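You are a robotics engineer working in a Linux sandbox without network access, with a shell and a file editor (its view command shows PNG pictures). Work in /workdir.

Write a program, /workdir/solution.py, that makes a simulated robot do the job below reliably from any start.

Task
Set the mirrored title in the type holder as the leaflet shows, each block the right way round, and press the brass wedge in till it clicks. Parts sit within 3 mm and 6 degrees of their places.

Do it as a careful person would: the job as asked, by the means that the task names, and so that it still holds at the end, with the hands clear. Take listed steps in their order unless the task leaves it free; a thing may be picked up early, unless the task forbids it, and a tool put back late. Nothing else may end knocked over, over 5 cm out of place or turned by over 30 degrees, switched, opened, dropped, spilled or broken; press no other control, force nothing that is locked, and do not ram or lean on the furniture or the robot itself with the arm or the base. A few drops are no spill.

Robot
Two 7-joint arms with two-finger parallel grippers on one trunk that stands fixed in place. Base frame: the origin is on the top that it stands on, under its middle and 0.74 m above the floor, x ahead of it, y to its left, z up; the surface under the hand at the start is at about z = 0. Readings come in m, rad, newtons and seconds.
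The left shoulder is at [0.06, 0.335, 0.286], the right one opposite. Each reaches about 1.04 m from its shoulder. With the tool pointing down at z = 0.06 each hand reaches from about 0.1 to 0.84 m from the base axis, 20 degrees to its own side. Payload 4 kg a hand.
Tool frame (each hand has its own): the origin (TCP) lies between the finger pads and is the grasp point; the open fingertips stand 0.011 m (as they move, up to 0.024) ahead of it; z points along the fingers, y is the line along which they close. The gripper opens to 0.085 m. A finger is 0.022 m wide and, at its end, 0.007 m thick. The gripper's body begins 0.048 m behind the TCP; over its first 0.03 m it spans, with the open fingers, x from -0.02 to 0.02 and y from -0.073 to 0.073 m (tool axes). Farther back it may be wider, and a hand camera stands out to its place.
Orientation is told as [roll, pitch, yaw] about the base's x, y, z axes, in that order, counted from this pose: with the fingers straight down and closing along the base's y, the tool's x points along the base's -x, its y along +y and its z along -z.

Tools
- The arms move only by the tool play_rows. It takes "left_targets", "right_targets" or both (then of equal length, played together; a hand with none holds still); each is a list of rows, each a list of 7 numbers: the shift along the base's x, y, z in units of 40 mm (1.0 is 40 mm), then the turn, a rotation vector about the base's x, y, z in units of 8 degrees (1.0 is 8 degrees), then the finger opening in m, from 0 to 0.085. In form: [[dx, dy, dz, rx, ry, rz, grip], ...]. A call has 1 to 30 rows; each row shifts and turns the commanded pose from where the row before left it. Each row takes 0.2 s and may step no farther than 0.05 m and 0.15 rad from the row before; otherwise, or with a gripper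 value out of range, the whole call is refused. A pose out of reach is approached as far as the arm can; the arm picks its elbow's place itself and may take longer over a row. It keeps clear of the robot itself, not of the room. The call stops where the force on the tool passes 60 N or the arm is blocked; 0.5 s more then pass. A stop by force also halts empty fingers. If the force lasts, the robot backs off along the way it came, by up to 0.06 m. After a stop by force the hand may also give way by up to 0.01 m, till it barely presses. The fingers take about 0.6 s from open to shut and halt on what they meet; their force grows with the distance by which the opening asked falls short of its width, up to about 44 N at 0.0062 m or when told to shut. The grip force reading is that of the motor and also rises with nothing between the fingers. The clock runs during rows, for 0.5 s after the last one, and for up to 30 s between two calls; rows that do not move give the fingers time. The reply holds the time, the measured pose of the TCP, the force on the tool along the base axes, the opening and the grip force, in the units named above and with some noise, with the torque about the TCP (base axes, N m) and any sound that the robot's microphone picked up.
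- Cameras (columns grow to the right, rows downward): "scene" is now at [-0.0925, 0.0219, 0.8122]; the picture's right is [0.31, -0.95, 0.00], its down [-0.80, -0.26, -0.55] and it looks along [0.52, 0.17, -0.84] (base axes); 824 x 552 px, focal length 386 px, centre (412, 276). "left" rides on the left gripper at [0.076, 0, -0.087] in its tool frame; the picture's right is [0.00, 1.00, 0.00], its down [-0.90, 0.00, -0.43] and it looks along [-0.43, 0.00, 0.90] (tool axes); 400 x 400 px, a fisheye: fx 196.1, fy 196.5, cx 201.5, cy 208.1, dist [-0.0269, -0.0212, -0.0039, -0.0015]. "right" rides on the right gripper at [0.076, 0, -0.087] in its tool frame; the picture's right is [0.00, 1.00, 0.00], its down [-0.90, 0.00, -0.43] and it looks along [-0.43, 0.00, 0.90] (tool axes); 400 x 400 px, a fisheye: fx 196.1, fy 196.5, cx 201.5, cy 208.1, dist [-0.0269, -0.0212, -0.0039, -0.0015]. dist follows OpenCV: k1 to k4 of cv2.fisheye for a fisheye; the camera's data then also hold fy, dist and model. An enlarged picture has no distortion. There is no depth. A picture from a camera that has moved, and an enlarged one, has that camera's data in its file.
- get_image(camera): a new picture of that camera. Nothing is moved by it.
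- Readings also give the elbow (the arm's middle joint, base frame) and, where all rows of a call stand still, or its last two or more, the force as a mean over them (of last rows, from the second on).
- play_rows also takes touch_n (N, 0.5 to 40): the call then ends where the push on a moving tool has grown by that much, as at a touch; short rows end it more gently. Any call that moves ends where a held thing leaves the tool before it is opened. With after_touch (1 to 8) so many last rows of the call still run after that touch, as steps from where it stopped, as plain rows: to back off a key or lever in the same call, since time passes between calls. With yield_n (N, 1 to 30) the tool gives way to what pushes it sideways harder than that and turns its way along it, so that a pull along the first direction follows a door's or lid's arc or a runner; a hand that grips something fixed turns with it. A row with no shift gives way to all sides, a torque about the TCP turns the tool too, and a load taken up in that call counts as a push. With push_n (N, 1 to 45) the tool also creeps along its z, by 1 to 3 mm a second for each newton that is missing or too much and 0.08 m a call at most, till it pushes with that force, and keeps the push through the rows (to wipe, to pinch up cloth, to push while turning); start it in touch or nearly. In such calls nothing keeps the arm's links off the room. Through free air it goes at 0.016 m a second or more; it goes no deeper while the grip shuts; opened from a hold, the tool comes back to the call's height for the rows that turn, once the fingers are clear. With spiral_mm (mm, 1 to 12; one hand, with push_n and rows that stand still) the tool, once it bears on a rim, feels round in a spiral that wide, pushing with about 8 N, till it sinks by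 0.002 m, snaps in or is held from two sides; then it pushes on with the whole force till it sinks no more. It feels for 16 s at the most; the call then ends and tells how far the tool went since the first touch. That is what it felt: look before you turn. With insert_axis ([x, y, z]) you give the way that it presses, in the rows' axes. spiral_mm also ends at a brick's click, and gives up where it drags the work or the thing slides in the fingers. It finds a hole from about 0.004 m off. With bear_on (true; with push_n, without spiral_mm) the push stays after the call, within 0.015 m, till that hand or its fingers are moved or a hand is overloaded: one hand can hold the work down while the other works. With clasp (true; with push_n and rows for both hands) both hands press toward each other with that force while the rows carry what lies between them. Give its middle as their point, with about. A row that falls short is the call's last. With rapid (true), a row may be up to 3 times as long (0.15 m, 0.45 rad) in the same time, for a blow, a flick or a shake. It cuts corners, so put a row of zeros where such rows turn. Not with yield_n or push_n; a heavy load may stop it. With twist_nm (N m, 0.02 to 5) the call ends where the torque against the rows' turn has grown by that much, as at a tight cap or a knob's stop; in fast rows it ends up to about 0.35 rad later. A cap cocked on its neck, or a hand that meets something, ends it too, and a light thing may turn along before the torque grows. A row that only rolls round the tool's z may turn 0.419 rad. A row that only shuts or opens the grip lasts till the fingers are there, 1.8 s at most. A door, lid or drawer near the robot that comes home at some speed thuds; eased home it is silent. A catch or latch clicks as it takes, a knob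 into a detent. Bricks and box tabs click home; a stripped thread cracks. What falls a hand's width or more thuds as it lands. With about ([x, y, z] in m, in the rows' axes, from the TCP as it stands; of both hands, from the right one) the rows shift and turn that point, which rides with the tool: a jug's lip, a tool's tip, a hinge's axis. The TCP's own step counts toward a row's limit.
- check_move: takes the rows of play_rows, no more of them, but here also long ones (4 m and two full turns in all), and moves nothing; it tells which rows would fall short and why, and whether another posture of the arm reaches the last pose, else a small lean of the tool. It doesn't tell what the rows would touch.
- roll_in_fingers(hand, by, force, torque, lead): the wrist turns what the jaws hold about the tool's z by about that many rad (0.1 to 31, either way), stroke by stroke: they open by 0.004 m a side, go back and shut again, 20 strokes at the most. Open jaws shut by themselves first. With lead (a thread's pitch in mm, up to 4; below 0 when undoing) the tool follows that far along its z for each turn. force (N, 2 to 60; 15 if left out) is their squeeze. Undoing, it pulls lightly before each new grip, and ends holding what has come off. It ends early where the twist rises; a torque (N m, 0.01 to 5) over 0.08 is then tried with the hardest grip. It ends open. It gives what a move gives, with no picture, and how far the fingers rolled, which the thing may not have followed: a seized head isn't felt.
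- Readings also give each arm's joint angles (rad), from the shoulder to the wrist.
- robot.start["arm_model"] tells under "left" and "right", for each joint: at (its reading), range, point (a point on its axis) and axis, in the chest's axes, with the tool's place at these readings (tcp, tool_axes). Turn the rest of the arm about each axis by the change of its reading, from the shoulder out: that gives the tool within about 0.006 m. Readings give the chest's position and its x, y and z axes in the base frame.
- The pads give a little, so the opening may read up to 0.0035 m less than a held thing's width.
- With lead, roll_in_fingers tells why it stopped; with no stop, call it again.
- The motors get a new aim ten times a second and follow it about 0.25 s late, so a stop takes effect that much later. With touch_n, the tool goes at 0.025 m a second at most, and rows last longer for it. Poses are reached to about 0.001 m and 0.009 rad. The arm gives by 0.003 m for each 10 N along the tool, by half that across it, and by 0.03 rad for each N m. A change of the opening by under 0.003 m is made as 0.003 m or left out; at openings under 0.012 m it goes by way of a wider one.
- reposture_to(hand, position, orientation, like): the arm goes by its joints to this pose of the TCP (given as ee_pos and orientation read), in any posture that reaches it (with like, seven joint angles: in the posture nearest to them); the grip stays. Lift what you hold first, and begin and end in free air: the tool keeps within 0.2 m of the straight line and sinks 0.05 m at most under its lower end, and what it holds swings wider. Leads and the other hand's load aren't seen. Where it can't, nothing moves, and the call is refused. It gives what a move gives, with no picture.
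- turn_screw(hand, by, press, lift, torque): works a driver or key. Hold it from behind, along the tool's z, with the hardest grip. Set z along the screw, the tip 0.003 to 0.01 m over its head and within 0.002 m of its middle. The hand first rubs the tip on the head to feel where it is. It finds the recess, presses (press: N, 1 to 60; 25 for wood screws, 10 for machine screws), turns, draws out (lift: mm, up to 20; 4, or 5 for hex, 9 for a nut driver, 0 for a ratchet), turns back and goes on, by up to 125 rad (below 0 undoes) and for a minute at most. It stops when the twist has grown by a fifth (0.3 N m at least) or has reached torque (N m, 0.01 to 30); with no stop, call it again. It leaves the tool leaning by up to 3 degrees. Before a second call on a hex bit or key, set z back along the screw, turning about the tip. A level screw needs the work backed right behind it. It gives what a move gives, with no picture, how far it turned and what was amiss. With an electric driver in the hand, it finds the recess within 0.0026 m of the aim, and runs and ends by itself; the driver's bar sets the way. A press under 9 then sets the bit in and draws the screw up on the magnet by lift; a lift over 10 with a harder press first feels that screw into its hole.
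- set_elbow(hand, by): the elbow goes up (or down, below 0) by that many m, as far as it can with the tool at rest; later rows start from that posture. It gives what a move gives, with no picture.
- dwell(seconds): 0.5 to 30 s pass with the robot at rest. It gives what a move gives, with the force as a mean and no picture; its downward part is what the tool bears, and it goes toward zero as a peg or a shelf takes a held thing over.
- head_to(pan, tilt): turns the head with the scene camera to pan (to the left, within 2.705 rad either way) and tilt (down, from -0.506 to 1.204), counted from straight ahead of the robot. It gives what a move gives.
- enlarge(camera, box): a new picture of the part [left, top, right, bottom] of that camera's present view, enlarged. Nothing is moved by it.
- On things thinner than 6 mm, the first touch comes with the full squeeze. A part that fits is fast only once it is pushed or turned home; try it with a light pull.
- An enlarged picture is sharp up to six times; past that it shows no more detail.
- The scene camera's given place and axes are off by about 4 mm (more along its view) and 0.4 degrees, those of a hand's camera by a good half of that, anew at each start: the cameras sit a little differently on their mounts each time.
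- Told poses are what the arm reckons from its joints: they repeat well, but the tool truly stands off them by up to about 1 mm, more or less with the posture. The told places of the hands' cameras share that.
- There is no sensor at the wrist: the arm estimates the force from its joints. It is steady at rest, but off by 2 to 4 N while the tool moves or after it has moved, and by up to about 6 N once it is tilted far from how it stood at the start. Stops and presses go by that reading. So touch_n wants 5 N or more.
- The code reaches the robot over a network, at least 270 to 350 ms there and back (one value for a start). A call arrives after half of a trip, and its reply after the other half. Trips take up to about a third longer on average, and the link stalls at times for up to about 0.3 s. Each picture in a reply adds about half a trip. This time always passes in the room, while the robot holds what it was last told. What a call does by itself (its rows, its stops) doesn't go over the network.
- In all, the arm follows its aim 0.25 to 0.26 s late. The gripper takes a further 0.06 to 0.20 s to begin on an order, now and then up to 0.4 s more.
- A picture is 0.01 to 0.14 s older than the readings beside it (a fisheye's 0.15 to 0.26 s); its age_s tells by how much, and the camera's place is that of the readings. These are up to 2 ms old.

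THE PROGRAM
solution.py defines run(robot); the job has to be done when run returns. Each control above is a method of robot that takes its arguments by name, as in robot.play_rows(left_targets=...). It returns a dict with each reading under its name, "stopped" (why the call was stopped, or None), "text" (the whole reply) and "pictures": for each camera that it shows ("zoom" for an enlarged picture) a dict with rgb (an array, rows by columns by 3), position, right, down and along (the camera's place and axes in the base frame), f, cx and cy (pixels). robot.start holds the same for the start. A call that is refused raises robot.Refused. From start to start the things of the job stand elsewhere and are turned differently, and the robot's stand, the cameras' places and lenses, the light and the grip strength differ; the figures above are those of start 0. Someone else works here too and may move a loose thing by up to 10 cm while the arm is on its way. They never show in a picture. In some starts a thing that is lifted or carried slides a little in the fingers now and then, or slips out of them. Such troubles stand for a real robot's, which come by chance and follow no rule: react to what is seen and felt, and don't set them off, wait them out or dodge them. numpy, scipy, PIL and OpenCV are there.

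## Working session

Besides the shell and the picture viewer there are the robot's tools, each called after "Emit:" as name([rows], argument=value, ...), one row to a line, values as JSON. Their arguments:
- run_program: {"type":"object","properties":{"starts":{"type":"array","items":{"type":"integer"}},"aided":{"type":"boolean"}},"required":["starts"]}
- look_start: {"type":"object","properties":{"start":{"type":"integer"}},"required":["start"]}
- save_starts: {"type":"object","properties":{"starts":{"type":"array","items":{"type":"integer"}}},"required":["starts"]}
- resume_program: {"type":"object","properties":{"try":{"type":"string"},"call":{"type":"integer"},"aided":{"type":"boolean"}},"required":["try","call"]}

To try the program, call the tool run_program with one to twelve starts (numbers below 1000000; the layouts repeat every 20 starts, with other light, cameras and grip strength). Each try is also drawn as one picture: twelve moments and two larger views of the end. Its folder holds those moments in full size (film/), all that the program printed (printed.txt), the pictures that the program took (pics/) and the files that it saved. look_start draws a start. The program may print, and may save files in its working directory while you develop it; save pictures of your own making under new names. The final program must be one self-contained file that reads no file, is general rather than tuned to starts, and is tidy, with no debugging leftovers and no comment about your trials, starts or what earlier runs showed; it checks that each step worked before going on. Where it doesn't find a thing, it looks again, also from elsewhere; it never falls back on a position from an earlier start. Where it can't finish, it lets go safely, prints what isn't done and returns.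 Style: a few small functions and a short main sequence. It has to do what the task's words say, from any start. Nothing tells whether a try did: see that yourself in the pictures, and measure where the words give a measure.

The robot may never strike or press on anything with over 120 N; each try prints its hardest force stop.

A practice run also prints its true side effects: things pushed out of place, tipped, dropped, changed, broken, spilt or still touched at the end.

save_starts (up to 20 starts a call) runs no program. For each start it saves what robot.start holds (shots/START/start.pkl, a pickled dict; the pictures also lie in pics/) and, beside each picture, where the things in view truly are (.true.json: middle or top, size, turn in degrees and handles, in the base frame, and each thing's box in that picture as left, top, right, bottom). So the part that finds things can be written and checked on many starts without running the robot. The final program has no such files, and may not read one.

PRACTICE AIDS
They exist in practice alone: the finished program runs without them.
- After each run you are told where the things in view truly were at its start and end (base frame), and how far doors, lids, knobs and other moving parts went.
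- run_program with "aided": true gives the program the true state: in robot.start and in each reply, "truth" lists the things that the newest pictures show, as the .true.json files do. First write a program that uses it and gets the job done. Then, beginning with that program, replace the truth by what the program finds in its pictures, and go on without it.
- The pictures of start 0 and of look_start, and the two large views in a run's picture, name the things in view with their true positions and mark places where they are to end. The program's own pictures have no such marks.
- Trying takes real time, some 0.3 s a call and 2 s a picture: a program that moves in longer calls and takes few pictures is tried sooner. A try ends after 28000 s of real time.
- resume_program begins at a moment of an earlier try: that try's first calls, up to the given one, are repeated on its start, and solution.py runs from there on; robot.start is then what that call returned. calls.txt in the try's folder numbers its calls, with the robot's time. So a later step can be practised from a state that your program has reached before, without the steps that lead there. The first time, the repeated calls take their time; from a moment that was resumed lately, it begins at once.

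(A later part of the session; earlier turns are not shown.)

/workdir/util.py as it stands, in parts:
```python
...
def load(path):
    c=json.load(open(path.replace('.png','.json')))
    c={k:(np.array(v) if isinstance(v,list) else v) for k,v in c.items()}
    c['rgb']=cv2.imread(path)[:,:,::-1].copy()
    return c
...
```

```bash
cd /workdir; cat solution.py; cat runs/005_start0/printed.txt | head -100; nproc; free -g
```

```text
import numpy as np, cv2, pickle, time
from scipy.spatial.transform import Rotation as Rot
R0=np.diag([-1.,1,-1])
def axes(yaw,lean=0): return Rot.from_euler('xyz',[0,lean,yaw]).as_matrix()@R0
def wrap(a): return (a+np.pi)%(2*np.pi)-np.pi
class Arm:
    def __init__(s,robot,side,st):
        s.robot,s.side,s.st=robot,side,st; s.grip=0.085
        s.sh=np.array([.06,.33 if side=='left' else -.33])
    def get(s,k): return np.array(s.st[s.side+'_'+k])
    @property
    def p(s): return s.get('ee_pos')
    @property
    def R(s): return Rot.from_euler('xyz',s.get('orientation')).as_matrix()@R0
    def play(s,rows,**kw):
        for i in range(0,len(rows),30):
            t=time.time()
            r=s.robot.play_rows(**{s.side+'_targets':[list(map(float,x)) for x in rows[i:i+30]]},**kw)
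            s.st.update(r)
            print(s.side,'t',r['time_s'],'p',s.p,'o',s.get('orientation'),'q',s.get('joint angles'),'F',s.get('wrist_force'),'op',s.get('opening'),s.get('grip_force'),r['stopped'],list(r['pictures']),round(time.time()-t,1))
            if r['stopped']: break
        return r
    def go(s,p,yaw,lean=0,grip=None,step=.03,hold=0,**kw):
        if grip is not None: s.grip=grip
        p=np.array(p,float); p0=s.p; Rc=s.R
        _,l0,y0=s.get('orientation')
        az=lambda q:np.arctan2(q[1]-s.sh[1],q[0]-s.sh[0])
        a0,a1=az(p0),az(p)
        r0=(y0-a0)%(2*np.pi); r1=(yaw-a1)%(2*np.pi)
        dy=r1-r0+a1-a0
        n=int(max(1,np.ceil(np.linalg.norm(p-p0)/step),np.ceil((abs(dy)+abs(lean-l0))/.13)))
        rows=[];pc=p0
        for k in range(1,n+1):
            t=k/n; pn=p0+(p-p0)*t; Rn=axes(y0+dy*t,l0+(lean-l0)*t)
            rows.append([*((pn-pc)/.04),*(Rot.from_matrix(Rn@Rc.T).as_rotvec()/np.radians(8)),s.grip]); pc,Rc=pn,Rn
        rows+=[[0]*6+[s.grip]]*hold
        r=s.play(rows,**kw)
        print('   err',np.round((s.p-p)*1000,1),np.round(np.degrees(Rot.from_matrix(s.R@Rc.T).as_rotvec()),2))
        return r
    def zoom(s,P,half,tag=''):
        p,R=s.p,s.R
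        d=R.T@(np.array(P)-p)-[.076,0,-.087]
        x,y,z=d@[0,1,0],d@[-.9033,0,-.429],d@[-.429,0,.9033]
        th=np.arctan2(np.hypot(x,y),z); k=196*th*(1-.027*th**2)/max(1e-9,np.hypot(x,y))
        u,v=201.5+k*x,208.1+k*y; h=196*half/np.linalg.norm(d)
        r=s.robot.enlarge(camera=s.side,box=[int(max(0,u-h)),int(max(0,v-h)),int(min(400,u+h)),int(min(400,v+h))])
        z=r['pictures']['zoom']; z=dict(z,tp=p,tR=R,tag=tag,truth=r.get('truth'),side=s.side)
        LOG.append(z); pickle.dump(LOG,open('log.pkl','wb'))
        return z
LOG=[]
def rows_to(arm,goals,step=.045):
    p0=arm.p; Rc=arm.R; _,l0,y0=arm.get('orientation'); rows=[]; pc=p0
    for p,yaw,lean in goals:
        p=np.array(p); d=p-arm.sh.tolist().__add__([0]); d0=p0-arm.sh.tolist().__add__([0])
        a0,a1=np.arctan2(d0[1],d0[0]),np.arctan2(d[1],d[0]); r0,r1=np.hypot(*d0[:2]),np.hypot(*d[:2])
        dy=(yaw-a1)%(2*np.pi)-(y0-a0)%(2*np.pi)+a1-a0
        n=int(max(1,np.ceil(np.linalg.norm(p-p0)/.15),np.ceil(abs(dy)/1.)))
        for k in range(1,n+1):
            t=k/n; a=a0+(a1-a0)*t; r=r0+(r1-r0)*t
            pn=np.array([arm.sh[0]+r*np.cos(a),arm.sh[1]+r*np.sin(a),p0[2]+(p[2]-p0[2])*t]); Rn=axes(y0+dy*t,l0+(lean-l0)*t)
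            rows.append([float(x) for x in [*((pn-pc)/.04),*(Rot.from_matrix(Rn@Rc.T).as_rotvec()/np.radians(8)),.045]]); pc,Rc=pn,Rn
        p0,y0,l0=p,y0+dy,lean
    return rows
def run(robot):
    st=dict(robot.start); L=Arm(robot,'left',st); R=Arm(robot,'right',st)
    L.go([.06,.68,.3],np.radians(200))
    robot.get_image(camera='scene'); robot.get_image(camera='left')
    R.go([.3,.1,.15],np.radians(-90))
    c=R.p.copy()
    for d in [[0,0,0],[0,0,0],[10,0,0],[.3,0,0],[.3,0,0],[.3,0,0],[.3,0,0],[0,.5,0],[0,.5,0],[0,.5,0],[-.5,0,0],[-.5,0,0],[0,0,-30],[30,0,0],[-30,0,0],[0,30,0],[0,-30,0],[0,0,30],[0,0,0],[0,0,-2],[0,0,-2]]:
        d=np.array(d)*1e-3; c=c+d
        r=robot.play_rows(right_targets=[[*map(float,d/.04),0,0,0,.04]]+[[0,0,0,0,0,0,.04]]); st.update(r)
        print(d*1e3,np.round((R.p-c)*1e3,1),R.get('orientation'))
    for k in range(6):
        r=robot.play_rows(right_targets=[[0,0,0,0,0,.15/8,.04]]+[[0,0,0,0,0,0,.04]]); st.update(r)
        print('yaw',np.round((R.p-c)*1e3,1),R.get('orientation'))
    for nm,p,yaw,lean in [('B',(.175,.352),89,0),('B',(.175,.352),-91,0),('R',(.174,.41),92,0),('R',(.174,.41),-88,8),('R',(.174,.41),-88,14),('L15',(.16,.40),-80,8),('L15',(.16,.40),-80,20),('Y',(.239,.353),-86,0)]:
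        t=time.time()
        r=robot.check_move(right_targets=rows_to(R,[((*p,.08),np.radians(yaw),np.radians(lean)),((*p,.04),np.radians(yaw),np.radians(lean))]))
        print(nm,yaw,lean,round(time.time()-t,1),{k:v for k,v in r.items() if k!='truth'})
    R.go([.3025,-.19,.5],0)
    for nm,p,yaw,lean in [('L15',(.16,.40),10,28),('L15',(.16,.40),190,-28),('L15',(.16,.40),100,35),('A',(.237,.469),89,8),('A',(.237,.469),89,0),('H',(.217,.407),195,-18),('L',(.15,.597),-90,0)]:
        t=time.time()
        r=robot.check_move(left_targets=rows_to(L,[((*p,.08),np.radians(yaw),np.radians(lean)),((*p,.04),np.radians(yaw),np.radians(lean))]))
        print(nm,yaw,lean,round(time.time()-t,1),{k:v for k,v in r.items() if k!='truth'})
right t 3.1 p [ 0.3015 -0.1896  0.4998] o [ 0.003 -0.002 -0.002] q [ 5.920e-01 -4.500e-02  6.600e-02  1.283e+00  2.000e-03  1.902e+00
  2.615e+00] F [ 0.6  0.2 -0.5] op 0.0853 0.1 None [] 0.7
   err [-1.   0.4 -0.2] [ 0.17 -0.11 -0.11]
left t 10.0 p [0.3967 0.2919 0.2713] o [-7.000e-03  2.000e-03  2.442e+00] q [ 0.037  0.117 -0.086  1.855  0.016  1.164  0.572] F [1.1 1.4 1. ] op 0.0 35.7 None [] 1.8
left t 13.5 p [0.3592 0.2019 0.2521] o [-0.004 -0.003  0.778] q [ 0.093  0.12  -0.346  1.929  0.047  1.096  1.908] F [ 1.1  0.9 -1.8] op 0.0 34.9 None [] 1.0
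   err [-0.8  1.9  2.1] [-0.04 -0.28 -0.32]
left t 17.4 p [ 0.2708 -0.0945  0.0538] o [0.    0.002 0.785] q [ 0.894  0.742 -0.33   1.733  0.333  0.723  0.962] F [-0.4  1.  -0.3] op 0.0 35.6 None [] 1.0
   err [-0.6  0.6 -1.2] [-0.08  0.08  0.08]
left t 21.8 p [ 0.2704 -0.0943  0.0242] o [0.002 0.002 0.785] q [ 0.92   0.792 -0.29   1.751  0.339  0.649  0.956] F [ 0.1 -0.5  2.5] op 0.0 35.5 stopped in row 18 (left hand): the force on the tool changed by as much as was asked; the commanded pose now lies on the row's line, as far along as the tool got [] 1.3
   err [-1.   0.8  9.2] [0.   0.16 0.08]
table time_s: 21.8
left_ee_pos: [0.2704, -0.0943, 0.0242]
left_orientation: [0.002, 0.002, 0.785]
left_wrist_force: [0.1, -0.5, 2.5]
left_ft_torque: [0.05, -0.08, 0.04]
left_opening: 0.0
left_grip_force: 35
TOUCH table [ 0.2705 -0.0945  0.0242] [ 0.2 -0.4  2.2]
left t 24.6 p [ 0.2717 -0.0948  0.0554] o [-0.002  0.004  0.785] q [ 0.901  0.737 -0.318  1.731  0.319  0.723  0.976] F [ 1.7 -0.2 -1.3] op 0.0 35.8 None [] 0.5
   err [0.3 0.3 0.4] [-0.24  0.08  0.08]
left t 26.5 p [ 0.2195 -0.044   0.0548] o [ 0.004 -0.003  0.784] q [ 0.949  0.639 -0.309  1.962  0.332  0.593  0.88 ] F [ 1.3  0.4 -1.9] op 0.0 35.3 None [] 0.5
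   err [-0.7 -0.2 -0.2] [0.28 0.04 0.02]
left t 29.9 p [ 0.22   -0.044   0.0319] o [-0.002  0.     0.784] q [ 0.967  0.684 -0.281  1.981  0.36   0.522  0.855] F [ 1.3 -0.5  1.7] op 0.0 35.0 stopped in row 13 (left hand): the force on the tool changed by as much as was asked; the commanded pose now lies on the row's line, as far along as the tool got [] 0.9
   err [-0.2 -0.2 16.9] [-0.08 -0.08  0.02]
floor time_s: 29.9
left_ee_pos: [0.22, -0.044, 0.0319]
left_orientation: [-0.002, 0.0, 0.784]
left_wrist_force: [1.3, -0.5, 1.7]
left_ft_torque: [0.25, 0.16, 0.05]
left_opening: 0.0
left_grip_force: 35.0
le
TOUCH floor [ 0.22   -0.044   0.0319] [ 1.3 -0.4  1.4]
left t 32.4 p [ 0.2196 -0.0433  0.0554] o [-0.003  0.     0.784] q [ 0.944  0.635 -0.312  1.972  0.339  0.581  0.873] F [ 0.6  1.  -1.9] op 0.0 35.0 None [] 0.3
   err [-0.6  0.5  0.4] [-0.12 -0.12  0.02]
left t 33.9 p [ 0.2014 -0.0247  0.0548] o [ 0.007 -0.004  0.783] q [ 0.965  0.607 -0.311  2.042  0.339  0.55   0.841] F [ 1.2 -0.7 -0.8] op 0.0 35.0 None [] 0.4
   err [ 0.6 -0.4 -0.2] [ 0.45  0.12 -0.04]
left t 36.5 p [ 0.2014 -0.0253  0.0418] o [0.    0.    0.784] q [ 0.981  0.632 -0.29   2.056  0.36   0.499  0.822] F [0.4 0.8 1.8] op 0.0 34.9 stopped in row 8 (left hand): the force on the tool changed by as much as was asked; the commanded pose now lies on the row's line, as far along as the tool got [] 0.7
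   err [ 0.6 -1.  26.8] [0.   0.   0.02]
rail time_s: 36.5
left_ee_pos: [0.2014, -0.0253, 0.0418]
left_orientation: [0.0, 0.0, 0.784]
left_wrist_force: [0.4, 0.8, 1.8]
left_ft_torque: [0.1, 0.09, -0.03]
left_opening: 0.0
left_grip_force: 34.9
lef
TOUCH rail [ 0.2014 -0.0252  0.0418] [0.4 0.6 1.1]
left t 38.9 p [ 0.2008 -0.024   0.056 ] o [-0.002  0.002  0.786] q [ 0.963  0.599 -0.311  2.054  0.344  0.536  0.834] F [ 0.2 -0.4 -1.3] op 0.0 35.5 None [] 0.3
   err [0.  0.3 1. ] [-0.16  0.    0.13]
left t 41.5 p [ 0.2705 -0.0952  0.0542] o [-0.002  0.002  0.784] q [ 0.894  0.742 -0.333  1.733  0.34   0.724  0.956] F [-0.6  1.2  0.1] op 0.03 0.0 None [] 0.5
   err [-0.9 -0.1 -0.8] [-0.16  0.    0.02]
left t 45.9 p [ 0.2709 -0.0953  0.0239] o [0.    0.002 0.784] q [ 0.908  0.798 -0.311  1.745  0.365  0.654  0.934] F [-0.3 -0.6  0.8] op 0.03 0.2 stopped in row 18 (left hand): the force on the tool changed by as much as was asked; the commanded pose now lies on the row's line, as far along as the tool got [] 0.9
   err [-0.5 -0.2  8.9] [-0.08  0.08  0.02]
TOUCH table30 [ 0.271  -0.0951  0.0239] [-0.2 -0.3  0.5]
left t 48.8 p [ 0.2719 -0.0954  0.0804] o [ 0.004 -0.002  0.775] q [ 0.874  0.702 -0.363  1.705  0.326  0.799  0.976] F [ 1.4  1.3 -1.3] op 0.03 0.1 None [] 0.3
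   err [ 0.5 -0.3  0.4] [ 0.24  0.08 -0.5 ]
===== 0 {'name': 'type block', 'centre': [0.311, 0.137, 0.018], 'size': [0.023, 0.03, 0.023], 'yaw': 61.0, 'tilt': 0, 'foot_top_z': [0.006, 0.029]}
left t 55.9 p [0.3092 0.137  0.0743] o [-2.00e-03 -7.00e-03 -2.07e+00] q [ 1.066  0.475  0.552  2.267 -0.517  0.522 -1.178] F [-2.2 -1.4 -0.1] op 0.0421 0.2 None [] 1.4
   err [-1.8  0.  -0.7] [-0.3   0.29  0.4 ]
left t 58.4 p [0.3109 0.1372 0.0424] o [ 0.003  0.    -2.079] q [ 0.983  0.555  0.445  2.292 -0.613  0.405 -1.089] F [1.  0.8 3.4] op 0.0421 0.1 None [] 0.4
   err [-0.1  0.2 -0.1] [-0.08 -0.15 -0.12]
left t 60.2 p [0.3109 0.1371 0.0428] o [-2.000e-03  5.000e-03 -2.077e+00] q [ 0.998  0.559  0.459  2.285 -0.602  0.415 -1.103] F [0.6 1.9 0.3] op 0.03 25.2 None [] 0.5
   err [-0.1  0.1  0.3] [ 0.31 -0.04 -0.  ]
left t 61.8 p [0.3111 0.1368 0.0796] o [ 2.000e-03  3.000e-03 -2.077e+00] q [ 1.093  0.464  0.576  2.258 -0.489  0.538 -1.203] F [ 0.1 -0.6 -1. ] op 0.03 25.2 None [] 0.6
   err [ 0.1 -0.2 -0.4] [ 0.09 -0.18 -0.  ]
left t 68.4 p [ 0.2494 -0.0173  0.0743] o [-0.005 -0.005  0.782] q [ 0.808  0.586 -0.374  1.991  0.365  0.625  0.935] F [-0.6  2.8 -1.5] op 0.03 24.9 None [] 2.2
   err [ 1.2 -1.5 -0.7] [-0.   -0.41 -0.1 ]
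left t 70.4 p [ 0.2475 -0.0156  0.0676] o [0.    0.002 0.782] q [ 0.803  0.6   -0.372  2.002  0.368  0.602  0.937] F [-0.3 -0.1  0.1] op 0.03 24.9 None [] 0.5
   err [-0.7  0.2  0.6] [-0.08  0.08 -0.09]
left t 74.0 p [ 0.2487 -0.0161  0.045 ] o [ 0.003 -0.002  0.789] q [ 0.829  0.649 -0.339  2.011  0.396  0.548  0.906] F [-0.1 -0.6  2. ] op 0.03 25.0 stopped in row 14 (left hand): the force on the tool changed by as much as was asked; the commanded pose now lies on the row's line, as far along as the tool got [] 1.0
   err [ 0.5 -0.3  7. ] [0.2  0.04 0.31]
time_s: 74.0
left_ee_pos: [0.2487, -0.0161, 0.045]
left_orientation: [0.003, -0.002, 0.789]
left_wri
DOWN [ 0.2485 -0.0161  0.0451] [ 2.5 -1.5  0.9]
left t 77.3 p [ 0.2492 -0.0147  0.0455] o [-0.004  0.002  0.782] q [ 0.824  0.646 -0.34   2.019  0.401  0.538  0.911] F [ 0.5 -3.1 -0.7] op 0.03 25.1 None [] 0.6
   err [-0.6 -0.5 -0.6] [-0.24 -0.08 -0.09]
left t 79.8 p [ 0.249  -0.0138  0.0453] o [ 0.005 -0.003  0.782] q [ 0.824  0.648 -0.342  2.014  0.4    0.55   0.913] F [-2.4 -1.  -0.7] op 0.0381 0.0 None [] 0.5
   err [-0.2  0.9 -0.2] [ 0.32  0.08 -0.09]
left t 81.2 p [ 0.249  -0.0146  0.0858] o [ 0.    -0.002  0.791] q [ 0.782  0.564 -0.398  1.986  0.349  0.658  0.948] F [ 0.1  2.  -2. ] op 0.0381 0.1 None [] 0.4
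   err [ 0.  -0.8  0.5] [ 0.08 -0.08  0.42]
===== 1 {'name': 'type block', 'centre': [0.408, 0.153, 0.018], 'size': [0.022, 0.03, 0.023], 'yaw': -106.0, 'tilt': 0, 'foot_top_z': [0.006, 0.029]}
left t 85.3 p [0.4082 0.1536 0.0746] o [0.004 0.005 1.281] q [ 0.246  0.569 -0.298  2.005  0.272  0.607  1.134] F [ 0.2 -0.3  1.5] op 0.0421 0.0 None [] 0.6
   err [ 0.3  1.1 -0.4] [-0.21  0.3  -0.6 ]
left t 87.7 p [0.4078 0.1524 0.0424] o [-0.003  0.     1.299] q [ 0.291  0.635 -0.25   2.033  0.309  0.506  1.077] F [-0.2  1.   0.7] op 0.0421 0.0 None [] 0.4
   err [-0.1 -0.1 -0.1] [-0.05 -0.17  0.43]
left t 89.6 p [0.4077 0.1526 0.0425] o [ 0.002 -0.007  1.29 ] q [ 0.297  0.637 -0.248  2.026  0.314  0.517  1.079] F [ 0.9 -0.2  0.5] op 0.03 25.2 None [] 0.6
   err [-0.2  0.1  0. ] [ 0.42 -0.   -0.09]
left t 91.2 p [0.4076 0.1523 0.0803] o [0.    0.005 1.291] q [ 0.243  0.555 -0.307  2.004  0.269  0.62   1.124] F [-1.   0.2 -1.7] op 0.03 25.3 None [] 0.5
   err [-0.3 -0.2  0.3] [-0.28  0.08 -0.03]
left t 95.2 p [ 0.2324 -0.0319  0.075 ] o [-0.002 -0.005  0.78 ] q [ 0.857  0.597 -0.382  1.97   0.367  0.642  0.887] F [ 1.3  0.7 -0.7] op 0.03 26.0 None [] 1.3
   err [0.5 0.1 0. ] [ 0.12 -0.28 -0.21]
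left t 97.2 p [ 0.2322 -0.0323  0.0671] o [0.003 0.003 0.788] q [ 0.855  0.614 -0.377  1.974  0.367  0.621  0.881] F [1.9 2.  1.3] op 0.03 25.3 None [] 0.5
   err [ 0.3 -0.3  0.1] [-0.    0.24  0.25]
left t 101.2 p [ 0.2324 -0.0321  0.0443] o [0.   0.   0.78] q [ 0.88   0.66  -0.346  1.991  0.403  0.557  0.857] F [0.6 1.3 0.2] op 0.03 25.3 stopped in row 15 (left hand): the force on the tool changed by as much as was asked; the commanded pose now lies on the row's line, as far along as the tool got [] 1.2
   err [ 0.5 -0.1  6.3] [ 0.    0.   -0.21]
time_s: 101.2
left_ee_pos: [0.2324, -0.0321, 0.0443]
2
               total        used        free      shared  buff/cache   available
Mem:               3           0           3           0           0           3
Swap:              0           0           0
```

View /workdir/start0/pics/000_scene.png

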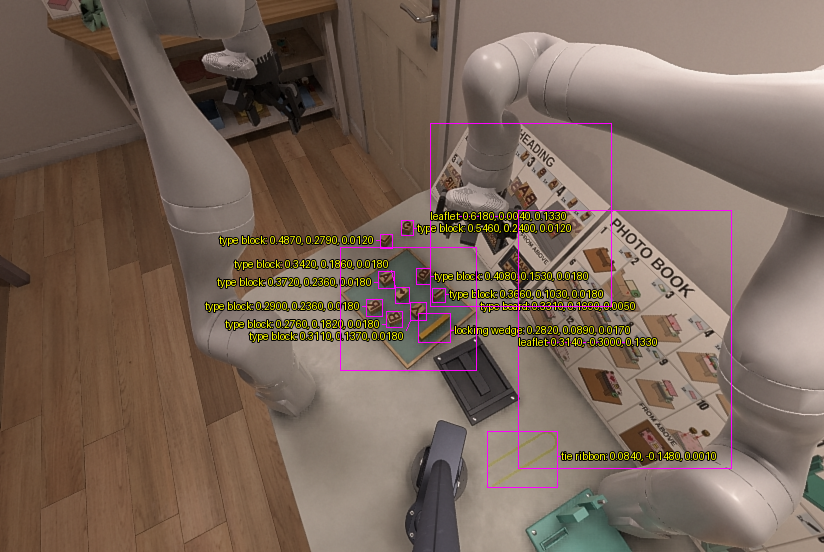

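```bash
cd /workdir; ls v | head -80; ls runs/005_start0 runs/005_start0/pics | head -120; cat shots/0/pics/000_scene.true.json | head -60
```

```text
a.png
b.png
calib0.pkl
m0.png
m1.png
m2.png
m3.png
m4.png
runs/005_start0:
calls.txt
film
film.png
log.pkl
pics
printed.txt
solution.py

runs/005_start0/pics:
000_left.json
000_left.png
000_right.json
000_right.png
000_scene.json
000_scene.png
026_scene.json
026_scene.png
029_zoom.json
029_zoom.png
036_zoom.json
036_zoom.png
042_zoom.json
042_zoom.png
046_zoom.json
046_zoom.png
047_scene.json
047_scene.png
049_zoom.json
049_zoom.png
056_zoom.json
056_zoom.png
062_zoom.json
062_zoom.png
066_zoom.json
066_zoom.png
067_scene.json
067_scene.png
069_zoom.json
069_zoom.png
076_zoom.json
076_zoom.png
082_zoom.json
082_zoom.png
085_zoom.json
085_zoom.png
086_scene.json
086_scene.png
088_zoom.json
088_zoom.png
094_zoom.json
094_zoom.png
100_zoom.json
100_zoom.png
103_zoom.json
103_zoom.png
104_scene.json
104_scene.png
106_zoom.json
106_zoom.png
112_zoom.json
112_zoom.png
118_zoom.json
118_zoom.png
121_zoom.json
121_zoom.png
122_scene.json
122_scene.png
124_zoom.json
124_zoom.png
130_zoom.json
130_zoom.png
135_zoom.json
135_zoom.png
139_zoom.json
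139_zoom.png
140_scene.json
140_scene.png
142_zoom.json
142_zoom.png
148_zoom.json
148_zoom.png
153_zoom.json
153_zoom.png
157_zoom.json
157_zoom.png
158_scene.json
158_scene.png
160_zoom.json
160_zoom.png
165_zoom.json
165_zoom.png
171_zoom.json
171_zoom.png
174_zoom.json
174_zoom.png
175_scene.json
175_scene.png
178_zoom.json
178_zoom.png
185_zoom.json
185_zoom.png
190_zoom.json
190_zoom.png
193_zoom.json
193_zoom.png
194_scene.json
194_scene.png
196_zoom.json
196_zoom.png
201_zoom.json
201_zoom.png
206_zoom.json
206_zoom.png
209_zoom.json
209_zoom.png
215_zoom.json
215_zoom.png
{"time_s": 0.0, "things": [{"name": "type block", "centre": [0.311, 0.137, 0.018], "size": [0.023, 0.03, 0.023], "yaw": 61.0, "tilt": 0, "foot_top_z": [0.006, 0.029], "box": [410, 302, 426, 320]}, {"name": "type block", "centre": [0.408, 0.153, 0.018], "size": [0.022, 0.03, 0.023], "yaw": -106.0, "tilt": 0, "foot_top_z": [0.006, 0.029], "box": [416, 268, 430, 284]}, {"name": "type block", "centre": [0.372, 0.236, 0.018], "size": [0.025, 0.03, 0.023], "yaw": -124.0, "tilt": 0, "foot_top_z": [0.006, 0.029], "box": [378, 271, 394, 288]}, {"name": "type block", "centre": [0.276, 0.182, 0.018], "size": [0.022, 0.03, 0.023], "yaw": -138.0, "tilt": 0, "foot_top_z": [0.006, 0.029], "box": [386, 311, 402, 327]}, {"name": "type block", "centre": [0.342, 0.186, 0.018], "size": [0.017, 0.03, 0.023], "yaw": -118.0, "tilt": 0, "foot_top_z": [0.006, 0.029], "box": [395, 287, 409, 303]}, {"name": "type block", "centre": [0.487, 0.279, 0.012], "size": [0.018, 0.03, 0.023], "yaw": -104.0, "tilt": 0, "foot_top_z": [0.0, 0.023], "box": [380, 234, 392, 248]}, {"name": "type block", "centre": [0.29, 0.236, 0.018], "size": [0.021, 0.03, 0.023], "yaw": -128.0, "tilt": 0, "foot_top_z": [0.006, 0.029], "box": [366, 299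, 382, 316]}, {"name": "type block", "centre": [0.366, 0.103, 0.018], "size": [0.012, 0.03, 0.023], "yaw": -121.0, "tilt": 0, "foot_top_z": [0.006, 0.029], "box": [432, 288, 445, 302]}, {"name": "type block", "centre": [0.546, 0.24, 0.012], "size": [0.024, 0.03, 0.023], "yaw": 86.0, "tilt": 0, "foot_top_z": [0.0, 0.023], "box": [401, 220, 413, 235]}, {"name": "locking wedge", "centre": [0.282, 0.089, 0.017], "size": [0.012, 0.084, 0.021], "yaw": -122.0, "tilt": 0, "foot_top_z": [0.006, 0.027], "box": [418, 313, 450, 342]}, {"name": "type board", "centre": [0.331, 0.169, 0.005], "size": [0.25, 0.212, 0.01], "yaw": -122.0, "tilt": 0, "foot_top_z": [0.0, 0.01], "box": [340, 247, 476, 370]}, {"name": "leaflet", "centre": [0.618, 0.004, 0.133], "size": [0.42, 0.193, 0.265], "yaw": -135.0, "tilt": 0, "foot_top_z": [0.0, 0.265], "box": [430, 123, 611, 306]}, {"name": "leaflet", "centre": [0.314, -0.3, 0.133], "size": [0.42, 0.193, 0.265], "yaw": -135.0, "tilt": 0, "foot_top_z": [0.0, 0.265], "box": [518, 210, 731, 468]}, {"name": "tie ribbon", "centre": [0.084, -0.148, 0.001], "corners": [[0.043, -0.084, 0.001], [0.013, -0.1, 0.001], [0.124, -0.203, 0.001], [0.14, -0.189, 0.001]], "top_z": 0.001, "box": [487, 431, 557, 487]}]}
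```

```bash
cd /workdir; cat > sheet.py <<'EOF'
import numpy as np, cv2
def sheet(imgs,path,cols=5,size=None):
    imgs=[np.uint8(np.clip(i,0,255)) for i in imgs]
    if size: imgs=[cv2.resize(i,size,interpolation=cv2.INTER_AREA) for i in imgs]
    h=max(i.shape[0] for i in imgs); w=max(i.shape[1] for i in imgs)
    rows=(len(imgs)+cols-1)//cols
    out=np.zeros((rows*h,cols*w,3),np.uint8)
    for k,i in enumerate(imgs):
        if i.ndim==2: i=np.dstack([i]*3)
        out[k//cols*h:k//cols*h+i.shape[0],k%cols*w:k%cols*w+i.shape[1]]=i
    cv2.imwrite(path,out[:,:,::-1])
EOF
python -c "
import pickle
from sheet import sheet
L=pickle.load(open('runs/005_start0/log.pkl','rb'))
print(len(L),L[0].keys())
sheet([L[i]['rgb'] for i in [0,1,2,3,4,5,6,7,28,29,30,31,36,37,38,39,40]],'v/a.png',4,(360,360))
for i in range(4): print({k:v for k,v in L[i].items() if k not in('rgb','truth')})
"
```

```text
41 dict_keys(['position', 'right', 'down', 'along', 'f', 'cx', 'cy', 'age_s', 'rgb', 'tp', 'tR', 'tag', 'truth', 'side'])
{'position': array([0.3455, 0.2046, 0.1615]), 'right': array([ 0.8772, -0.4802, -0.0036]), 'down': array([-0.4306, -0.7899,  0.4366]), 'along': array([-0.2125, -0.3815, -0.8996]), 'f': 1058.3, 'cx': 191.3, 'cy': 160.8, 'age_s': 0.243, 'tp': array([0.3092, 0.137 , 0.0743]), 'tR': array([[ 0.47871482,  0.8779556 , -0.00510698],
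       [ 0.87794255, -0.47873788, -0.00518823],
       [-0.00699994, -0.00199995, -0.9999735 ]]), 'tag': "obl {'name': 'type block', 'centre': [0.311, 0.137, 0.018], 'size': [0.023, 0.03, 0.023], 'yaw': 61.0, 'tilt': 0, 'foot_top_z': [0.006, 0.029]}", 'side': 'left'}
{'position': array([ 0.1948, -0.07  ,  0.1615]), 'right': array([-0.7036,  0.7106, -0.004 ]), 'down': array([0.6387, 0.6348, 0.4349]), 'along': array([ 0.3116,  0.3033, -0.9005]), 'f': 838.3, 'cx': 199.8, 'cy': 63.3, 'age_s': 0.221, 'tp': array([ 0.2494, -0.0173,  0.0743]), 'tR': array([[-7.09496689e-01, -7.04673293e-01,  7.07095318e-03],
       [-7.04691030e-01,  7.09514307e-01, -2.40725409e-05],
       [-4.99997917e-03, -4.99991667e-03, -9.99975000e-01]]), 'tag': 'hand 0', 'side': 'left'}
{'position': array([ 0.1952, -0.0671,  0.1336]), 'right': array([-0.7034,  0.7108, -0.0023]), 'down': array([0.6415, 0.6362, 0.4286]), 'along': array([ 0.306 ,  0.3   , -0.9035]), 'f': 456.3, 'cx': 199.8, 'cy': 113.2, 'age_s': 0.244, 'tp': array([ 0.2492, -0.0147,  0.0455]), 'tR': array([[-0.70950414, -0.70469988,  0.00139979],
       [-0.70469843,  0.70949424, -0.0042474 ],
       [ 0.002     , -0.00399998, -0.99999   ]]), 'tag': 'down 0', 'side': 'left'}
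{'position': array([ 0.195 , -0.0678,  0.1729]), 'right': array([-0.7091,  0.7051,  0.0019]), 'down': array([0.6365, 0.6391, 0.4317]), 'along': array([ 0.3032,  0.3074, -0.902 ]), 'f': 404.7, 'cx': 98.2, 'cy': 326.1, 'age_s': 0.239, 'tp': array([ 0.249 , -0.0146,  0.0858]), 'tR': array([[-0.7031332 , -0.71105676,  0.00140627],
       [-0.71105534,  0.70313461,  0.00142211],
       [-0.002     ,  0.        , -0.999998  ]]), 'tag': 'after 0', 'side': 'left'}
```

View /workdir/v/a.png

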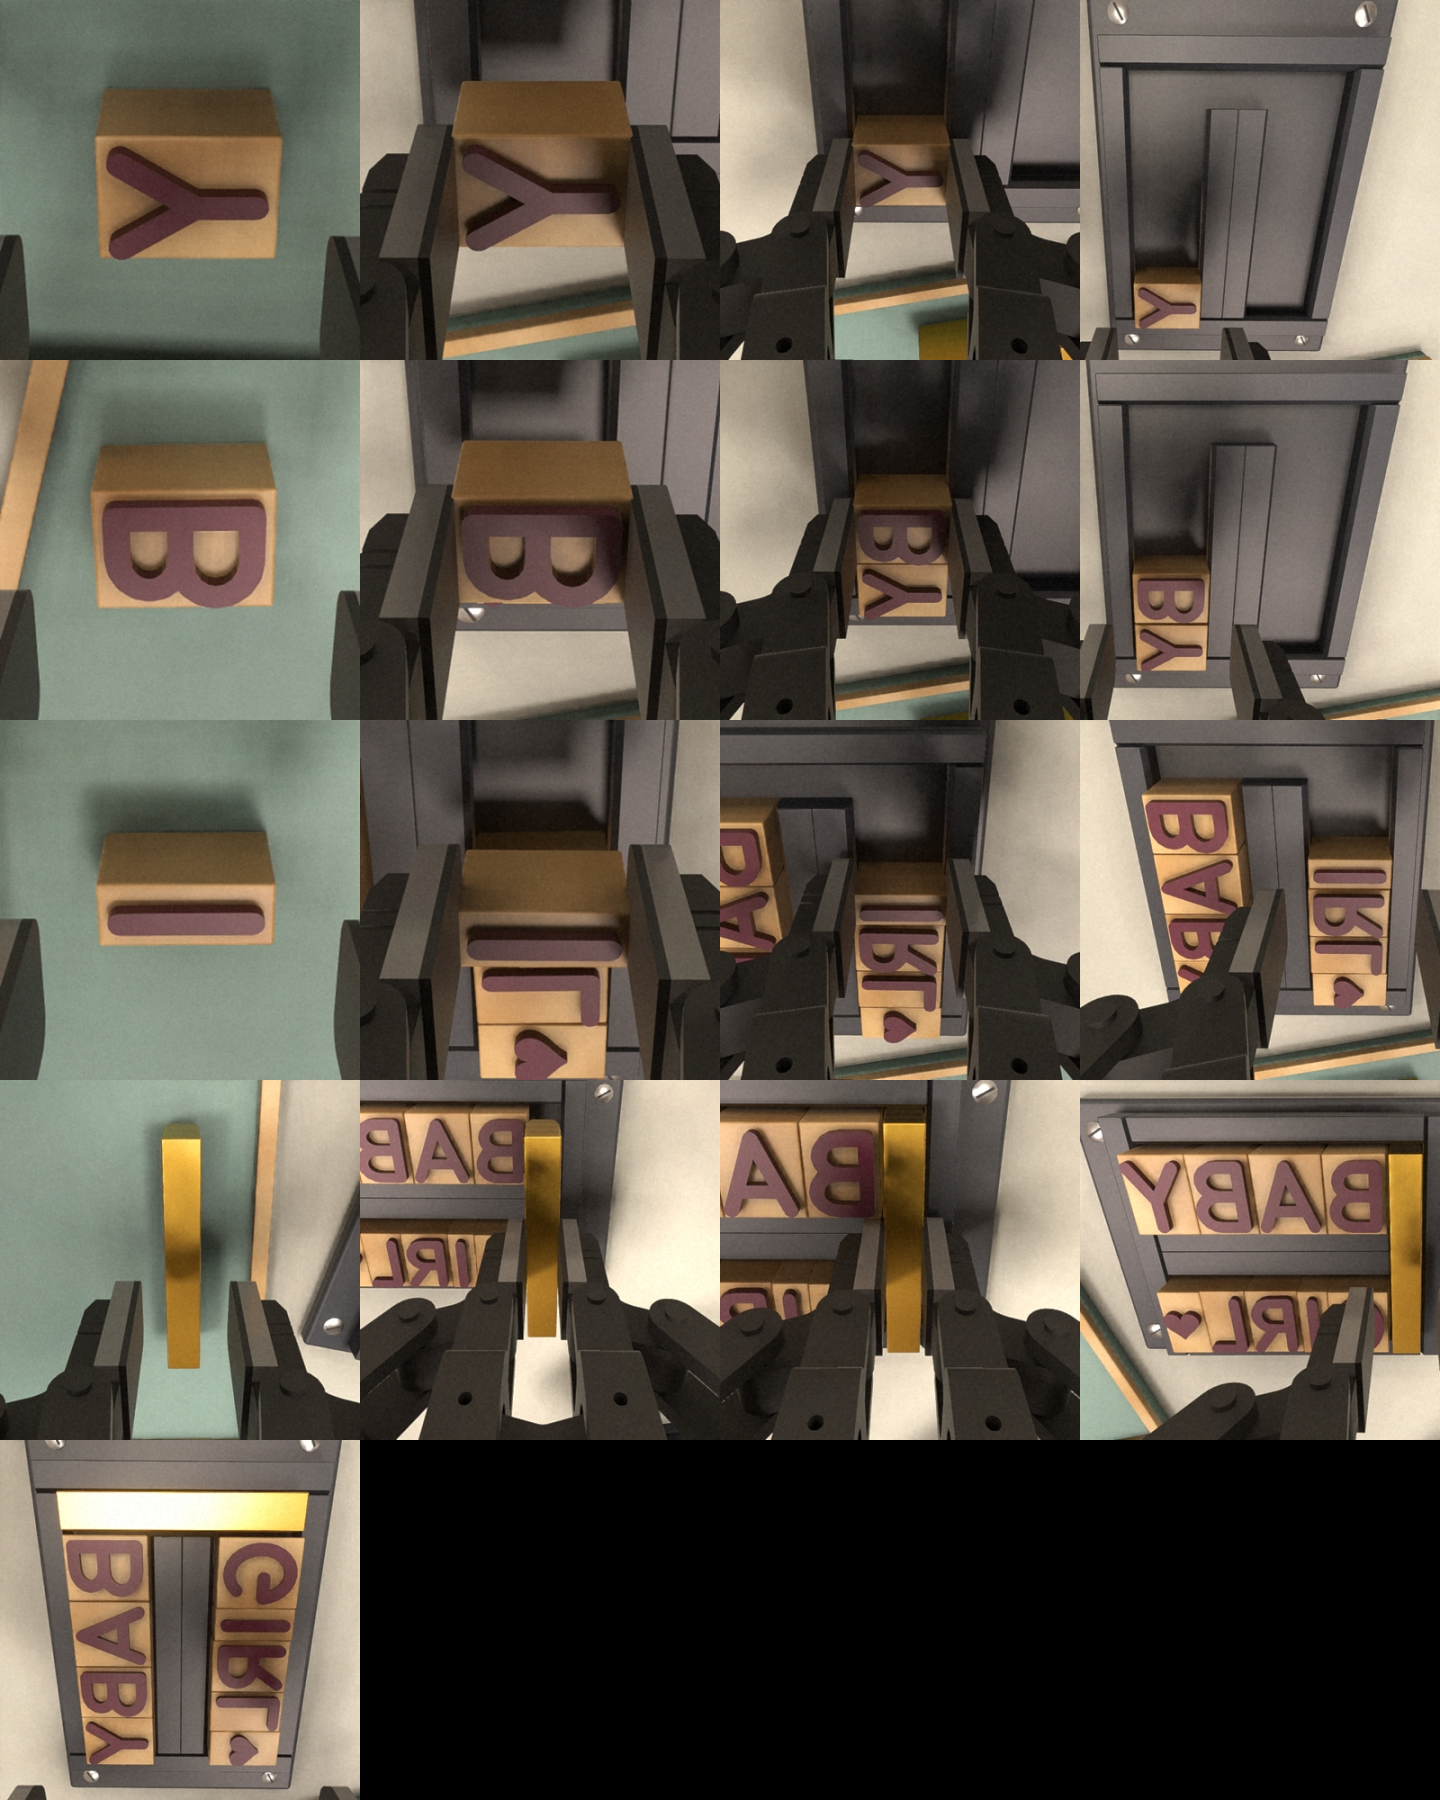

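```bash
cd /workdir; cat runs/006_start12/printed.txt | cut -c1-420; python -c "
import pickle,numpy as np
s=pickle.load(open('shots/0/start.pkl','rb'))
print(s.keys())
m=s['arm_model']
for k in m:
    print(k, m[k])
"
```

```text
left t 5.1 p [0.061  0.6791 0.2986] o [ 2.000e-03  2.000e-03 -2.793e+00] q [-1.223  0.117  0.398  1.77  -0.051  1.265  1.285] F [ 0.7 -1.  -2.5] op 0.085 0.0 None [] 1.2
   err [ 1.  -0.9 -1.4] [-0.07 -0.15 -0.03]
right t 9.6 p [0.3002 0.0993 0.1505] o [ 0.    -0.004 -1.567] q [ 1.321  0.606  0.414  1.592 -0.272  1.005  0.747] F [ 0.2  0.9 -0.3] op 0.085 0.2 None [] 0.9
   err [ 0.2 -0.7  0.5] [-0.23 -0.    0.22]
[0. 0. 0.] [ 0.1 -0.3  0.2] [ 0.    -0.004 -1.566]
[0. 0. 0.] [ 0.1 -0.3  0.2] [ 0.    -0.004 -1.566]
[10.  0.  0.] [-0.2  0.6 -0.7] [ 0.    -0.004 -1.566]
[0.3 0.  0. ] [-0.6  0.6 -0.5] [ 0.    -0.002 -1.566]
[0.3 0.  0. ] [-0.9  0.6 -0.6] [ 0.    -0.004 -1.566]
[0.3 0.  0. ] [ 0.3  0.  -0.5] [ 0.    -0.004 -1.566]
[0.3 0.  0. ] [-0.   0.  -0.5] [ 0.    -0.004 -1.566]
[0.  0.5 0. ] [-0.6  0.7 -0.6] [ 0.    -0.004 -1.566]
[0.  0.5 0. ] [ 0.2  0.4 -0.4] [ 0.    -0.004 -1.567]
[0.  0.5 0. ] [-0.1 -0.1 -0.2] [ 0.    -0.004 -1.566]
[-0.5  0.   0. ] [-0.1  0.6 -0.1] [ 0.    -0.002 -1.566]
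[-0.5  0.   0. ] [ 0.3  0.7 -0.3] [ 0.    -0.004 -1.566]
[  0.   0. -30.] [0.2 0.3 0.1] [ 0.    -0.004 -1.567]
[30.  0.  0.] [-0.1 -0.3 -0.2] [ 0.    -0.004 -1.567]
[-30.   0.   0.] [0.4 0.3 0.1] [ 0.002 -0.002 -1.566]
[ 0. 30.  0.] [-0.4 -0.1 -0.7] [ 0.    -0.004 -1.566]
[  0. -30.   0.] [-0.4  0.5  0.5] [ 0.    -0.002 -1.566]
[ 0.  0. 30.] [-0.1  0.1  0. ] [ 0.    -0.002 -1.566]
[0. 0. 0.] [-0.   0.  -0.3] [ 0.    -0.004 -1.566]
[ 0.  0. -2.] [-0.2  0.3 -0.2] [ 0.    -0.004 -1.566]
[ 0.  0. -2.] [-0.1  0.2 -0.5] [ 0.    -0.004 -1.566]
yaw [-0.1  0.3 -0.3] [ 0.    -0.004 -1.566]
yaw [-0.1  0.3 -0.3] [ 0.    -0.004 -1.566]
yaw [-0.1  0.3 -0.3] [ 0.    -0.004 -1.566]
yaw [-0.1  0.3 -0.3] [ 0.    -0.002 -1.557]
yaw [-0.1  0.3 -0.4] [ 0.    -0.004 -1.557]
yaw [-0.1  0.3 -0.3] [ 0.    -0.004 -1.557]
B 89 0 0.4 {'stopped': None, 'text': "right hand would fall short: row 4, 5 (row 4: the arm would meet the robot's body; short by 0.018 m and 0.192 rad; no clear posture reaches the last pose from here; it does with the tool turned by [0.192, 0.175, 0.0] rad about the base axes)", 'right hand would fall short': "row 4, 5 (row 4: the arm would meet the robot's body; short by 0.018 m and 0.192 rad; no clear posture rea
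B -91 0 0.4 {'stopped': None, 'text': "right hand would fall short: row 2, 3 (row 2: the arm would meet the robot's body; short by 0.019 m and 0.0 rad; no clear posture reaches the last pose from here; it does with the tool turned by [0.192, 0.175, 0.0] rad about the base axes)", 'right hand would fall short': "row 2, 3 (row 2: the arm would meet the robot's body; short by 0.019 m and 0.0 rad; no clear posture reache
R 92 0 0.4 {'stopped': None, 'text': 'right hand would fall short: row 4, 5 (row 4: joint 4 at its end (1 is at the shoulder); short by 0.03 m and 0.244 rad; no clear posture reaches the last pose from here; it does with the tool turned by [0.262, 0.017, 0.0] rad about the base axes)', 'right hand would fall short': 'row 4, 5 (row 4: joint 4 at its end (1 is at the shoulder); short by 0.03 m and 0.244 rad; no clear p
R -88 8 0.1 {'stopped': None, 'text': 'every row is in reach', 'every row is in reach': '', 'pictures': {}}
R -88 14 0.2 {'stopped': None, 'text': 'every row is in reach', 'every row is in reach': '', 'pictures': {}}
L15 -80 8 0.3 {'stopped': None, 'text': "right hand would fall short: row 3, 4 (row 3: the arm would meet the robot's body; short by 0.034 m and 0.017 rad; no clear posture reaches the last pose from here; it does with the tool turned by [0.157, 0.209, 0.035] rad about the base axes)", 'right hand would fall short': "row 3, 4 (row 3: the arm would meet the robot's body; short by 0.034 m and 0.017 rad; no clear postur
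L15 -80 20 0.3 {'stopped': None, 'text': "right hand would fall short: row 3, 4 (row 3: the arm would meet the robot's body; short by 0.034 m and 0.035 rad; no clear posture reaches the last pose from here; it does with the tool turned by [-0.035, 0.244, 0.087] rad about the base axes)", 'right hand would fall short': "row 3, 4 (row 3: the arm would meet the robot's body; short by 0.034 m and 0.035 rad; no clear post
Y -86 0 0.1 {'stopped': None, 'text': 'every row is in reach', 'every row is in reach': '', 'pictures': {}}
right t 50.7 p [ 0.3027 -0.1907  0.5002] o [0.007 0.    0.003] q [ 0.913 -0.058  0.367  1.288  0.016  1.904  2.604] F [-0.1  1.3  0.6] op 0.0846 0.1 None [] 1.0
   err [ 0.2 -0.7  0.2] [0.4  0.   0.17]
L15 10 28 0.3 {'stopped': None, 'text': 'every row is in reach', 'every row is in reach': '', 'pictures': {}}
L15 190 -28 0.1 {'stopped': None, 'text': 'every row is in reach', 'every row is in reach': '', 'pictures': {}}
L15 100 35 0.2 {'stopped': None, 'text': 'every row is in reach', 'every row is in reach': '', 'pictures': {}}
A 89 8 0.1 {'stopped': None, 'text': 'every row is in reach', 'every row is in reach': '', 'pictures': {}}
A 89 0 0.3 {'stopped': None, 'text': 'every row is in reach', 'every row is in reach': '', 'pictures': {}}
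H 195 -18 0.2 {'stopped': None, 'text': 'every row is in reach', 'every row is in reach': '', 'pictures': {}}
L -90 0 0.1 {'stopped': None, 'text': 'every row is in reach', 'every row is in reach': '', 'pictures': {}}
dict_keys(['stopped', 'text', 'time_s', 'left_ee_pos', 'left_orientation', 'left_wrist_force', 'left_ft_torque', 'left_opening', 'left_grip_force', 'left_joint angles', 'left_elbow', 'right_ee_pos', 'right_orientation', 'right_wrist_force', 'right_ft_torque', 'right_opening', 'right_grip_force', 'right_joint angles', 'right_elbow', 'chest position', 'chest axes', 'head pan, tilt', 'pictures', 'arm_model'])
left {'at': [0.02635, 0.38415, 0.61453, 1.40656, -0.22061, 1.42, -2.55411], 'range': [[-3.05433, 3.05433], [-2.19911, 2.19911], [-3.05433, 3.05433], [0.03491, 2.53073], [-3.05433, 3.05433], [-2.04204, 2.04204], [-3.05433, 3.05433]], 'point': [[0.06, 0.33, -0.1283], [0.0601, 0.3354, 0.0], [0.1391, 0.3397, 0.1951], [0.2212, 0.3323, 0.3887], [0.3961, 0.441, 0.356], [0.4834, 0.4989, 0.34], [0.4835, 0.4987, 0.1726]], 'axis': [[0.0, 0.0, -1.0], [0.0264, 0.9997, 0.0], [0.3747, -0.0099, 0.9271], [-0.5127, 0.8309, 0.2161], [0.8233, 0.5472, -0.1505], [-0.5536, 0.8328, -0.0002], [-0.0002, -0.0004, -1.0]], 'slides': [False, False, False, False, False, False, False], 'tcp': [0.4835, 0.4986, 0.0305], 'tool_axes': [[-1.0, 0.0008, 0.0002], [0.0008, 1.0, -0.0004], [-0.0002, -0.0004, -1.0]]}
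right {'at': [0.86865, 0.48468, -0.01815, 1.42175, 0.00873, 1.23552, 2.25217], 'range': [[-3.05433, 3.05433], [-2.19911, 2.19911], [-3.05433, 3.05433], [0.03491, 2.53073], [-3.05433, 3.05433], [-2.04204, 2.04204], [-3.05433, 3.05433]], 'point': [[0.06, -0.33, -0.1283], [0.0641, -0.3335, 0.0], [0.1323, -0.2627, 0.1862], [0.1907, -0.1839, 0.3724], [0.31, -0.0272, 0.3038], [0.373, 0.0505, 0.2689], [0.3728, 0.0505, 0.1014]], 'axis': [[0.0, 0.0, 1.0], [-0.7634, 0.6459, 0.0], [-0.301, -0.3557, -0.8848], [-0.7736, 0.6336, 0.0084], [-0.5961, -0.7322, 0.3294], [-0.7755, 0.6314, 0.0001], [0.0003, 0.0002, 1.0]], 'slides': [False, False, False, False, False, False, False], 'tcp': [0.3728, 0.0505, -0.0406], 'tool_axes': [[-1.0, 0.0019, 0.0003], [0.0019, 1.0, -0.0002], [-0.0003, -0.0002, -1.0]]}
```

```bash
cd /workdir; python -c "
import cv2
from sheet import sheet
ims=[cv2.imread(f'shots/{i}/pics/000_scene.png')[:,:,::-1][130:520,200:680] for i in range(20,40)]
sheet(ims,'v/a.png',5,(384,312))
"; ls runs/005_start0/pics | grep true | head -3
```

```text
(no output)
```

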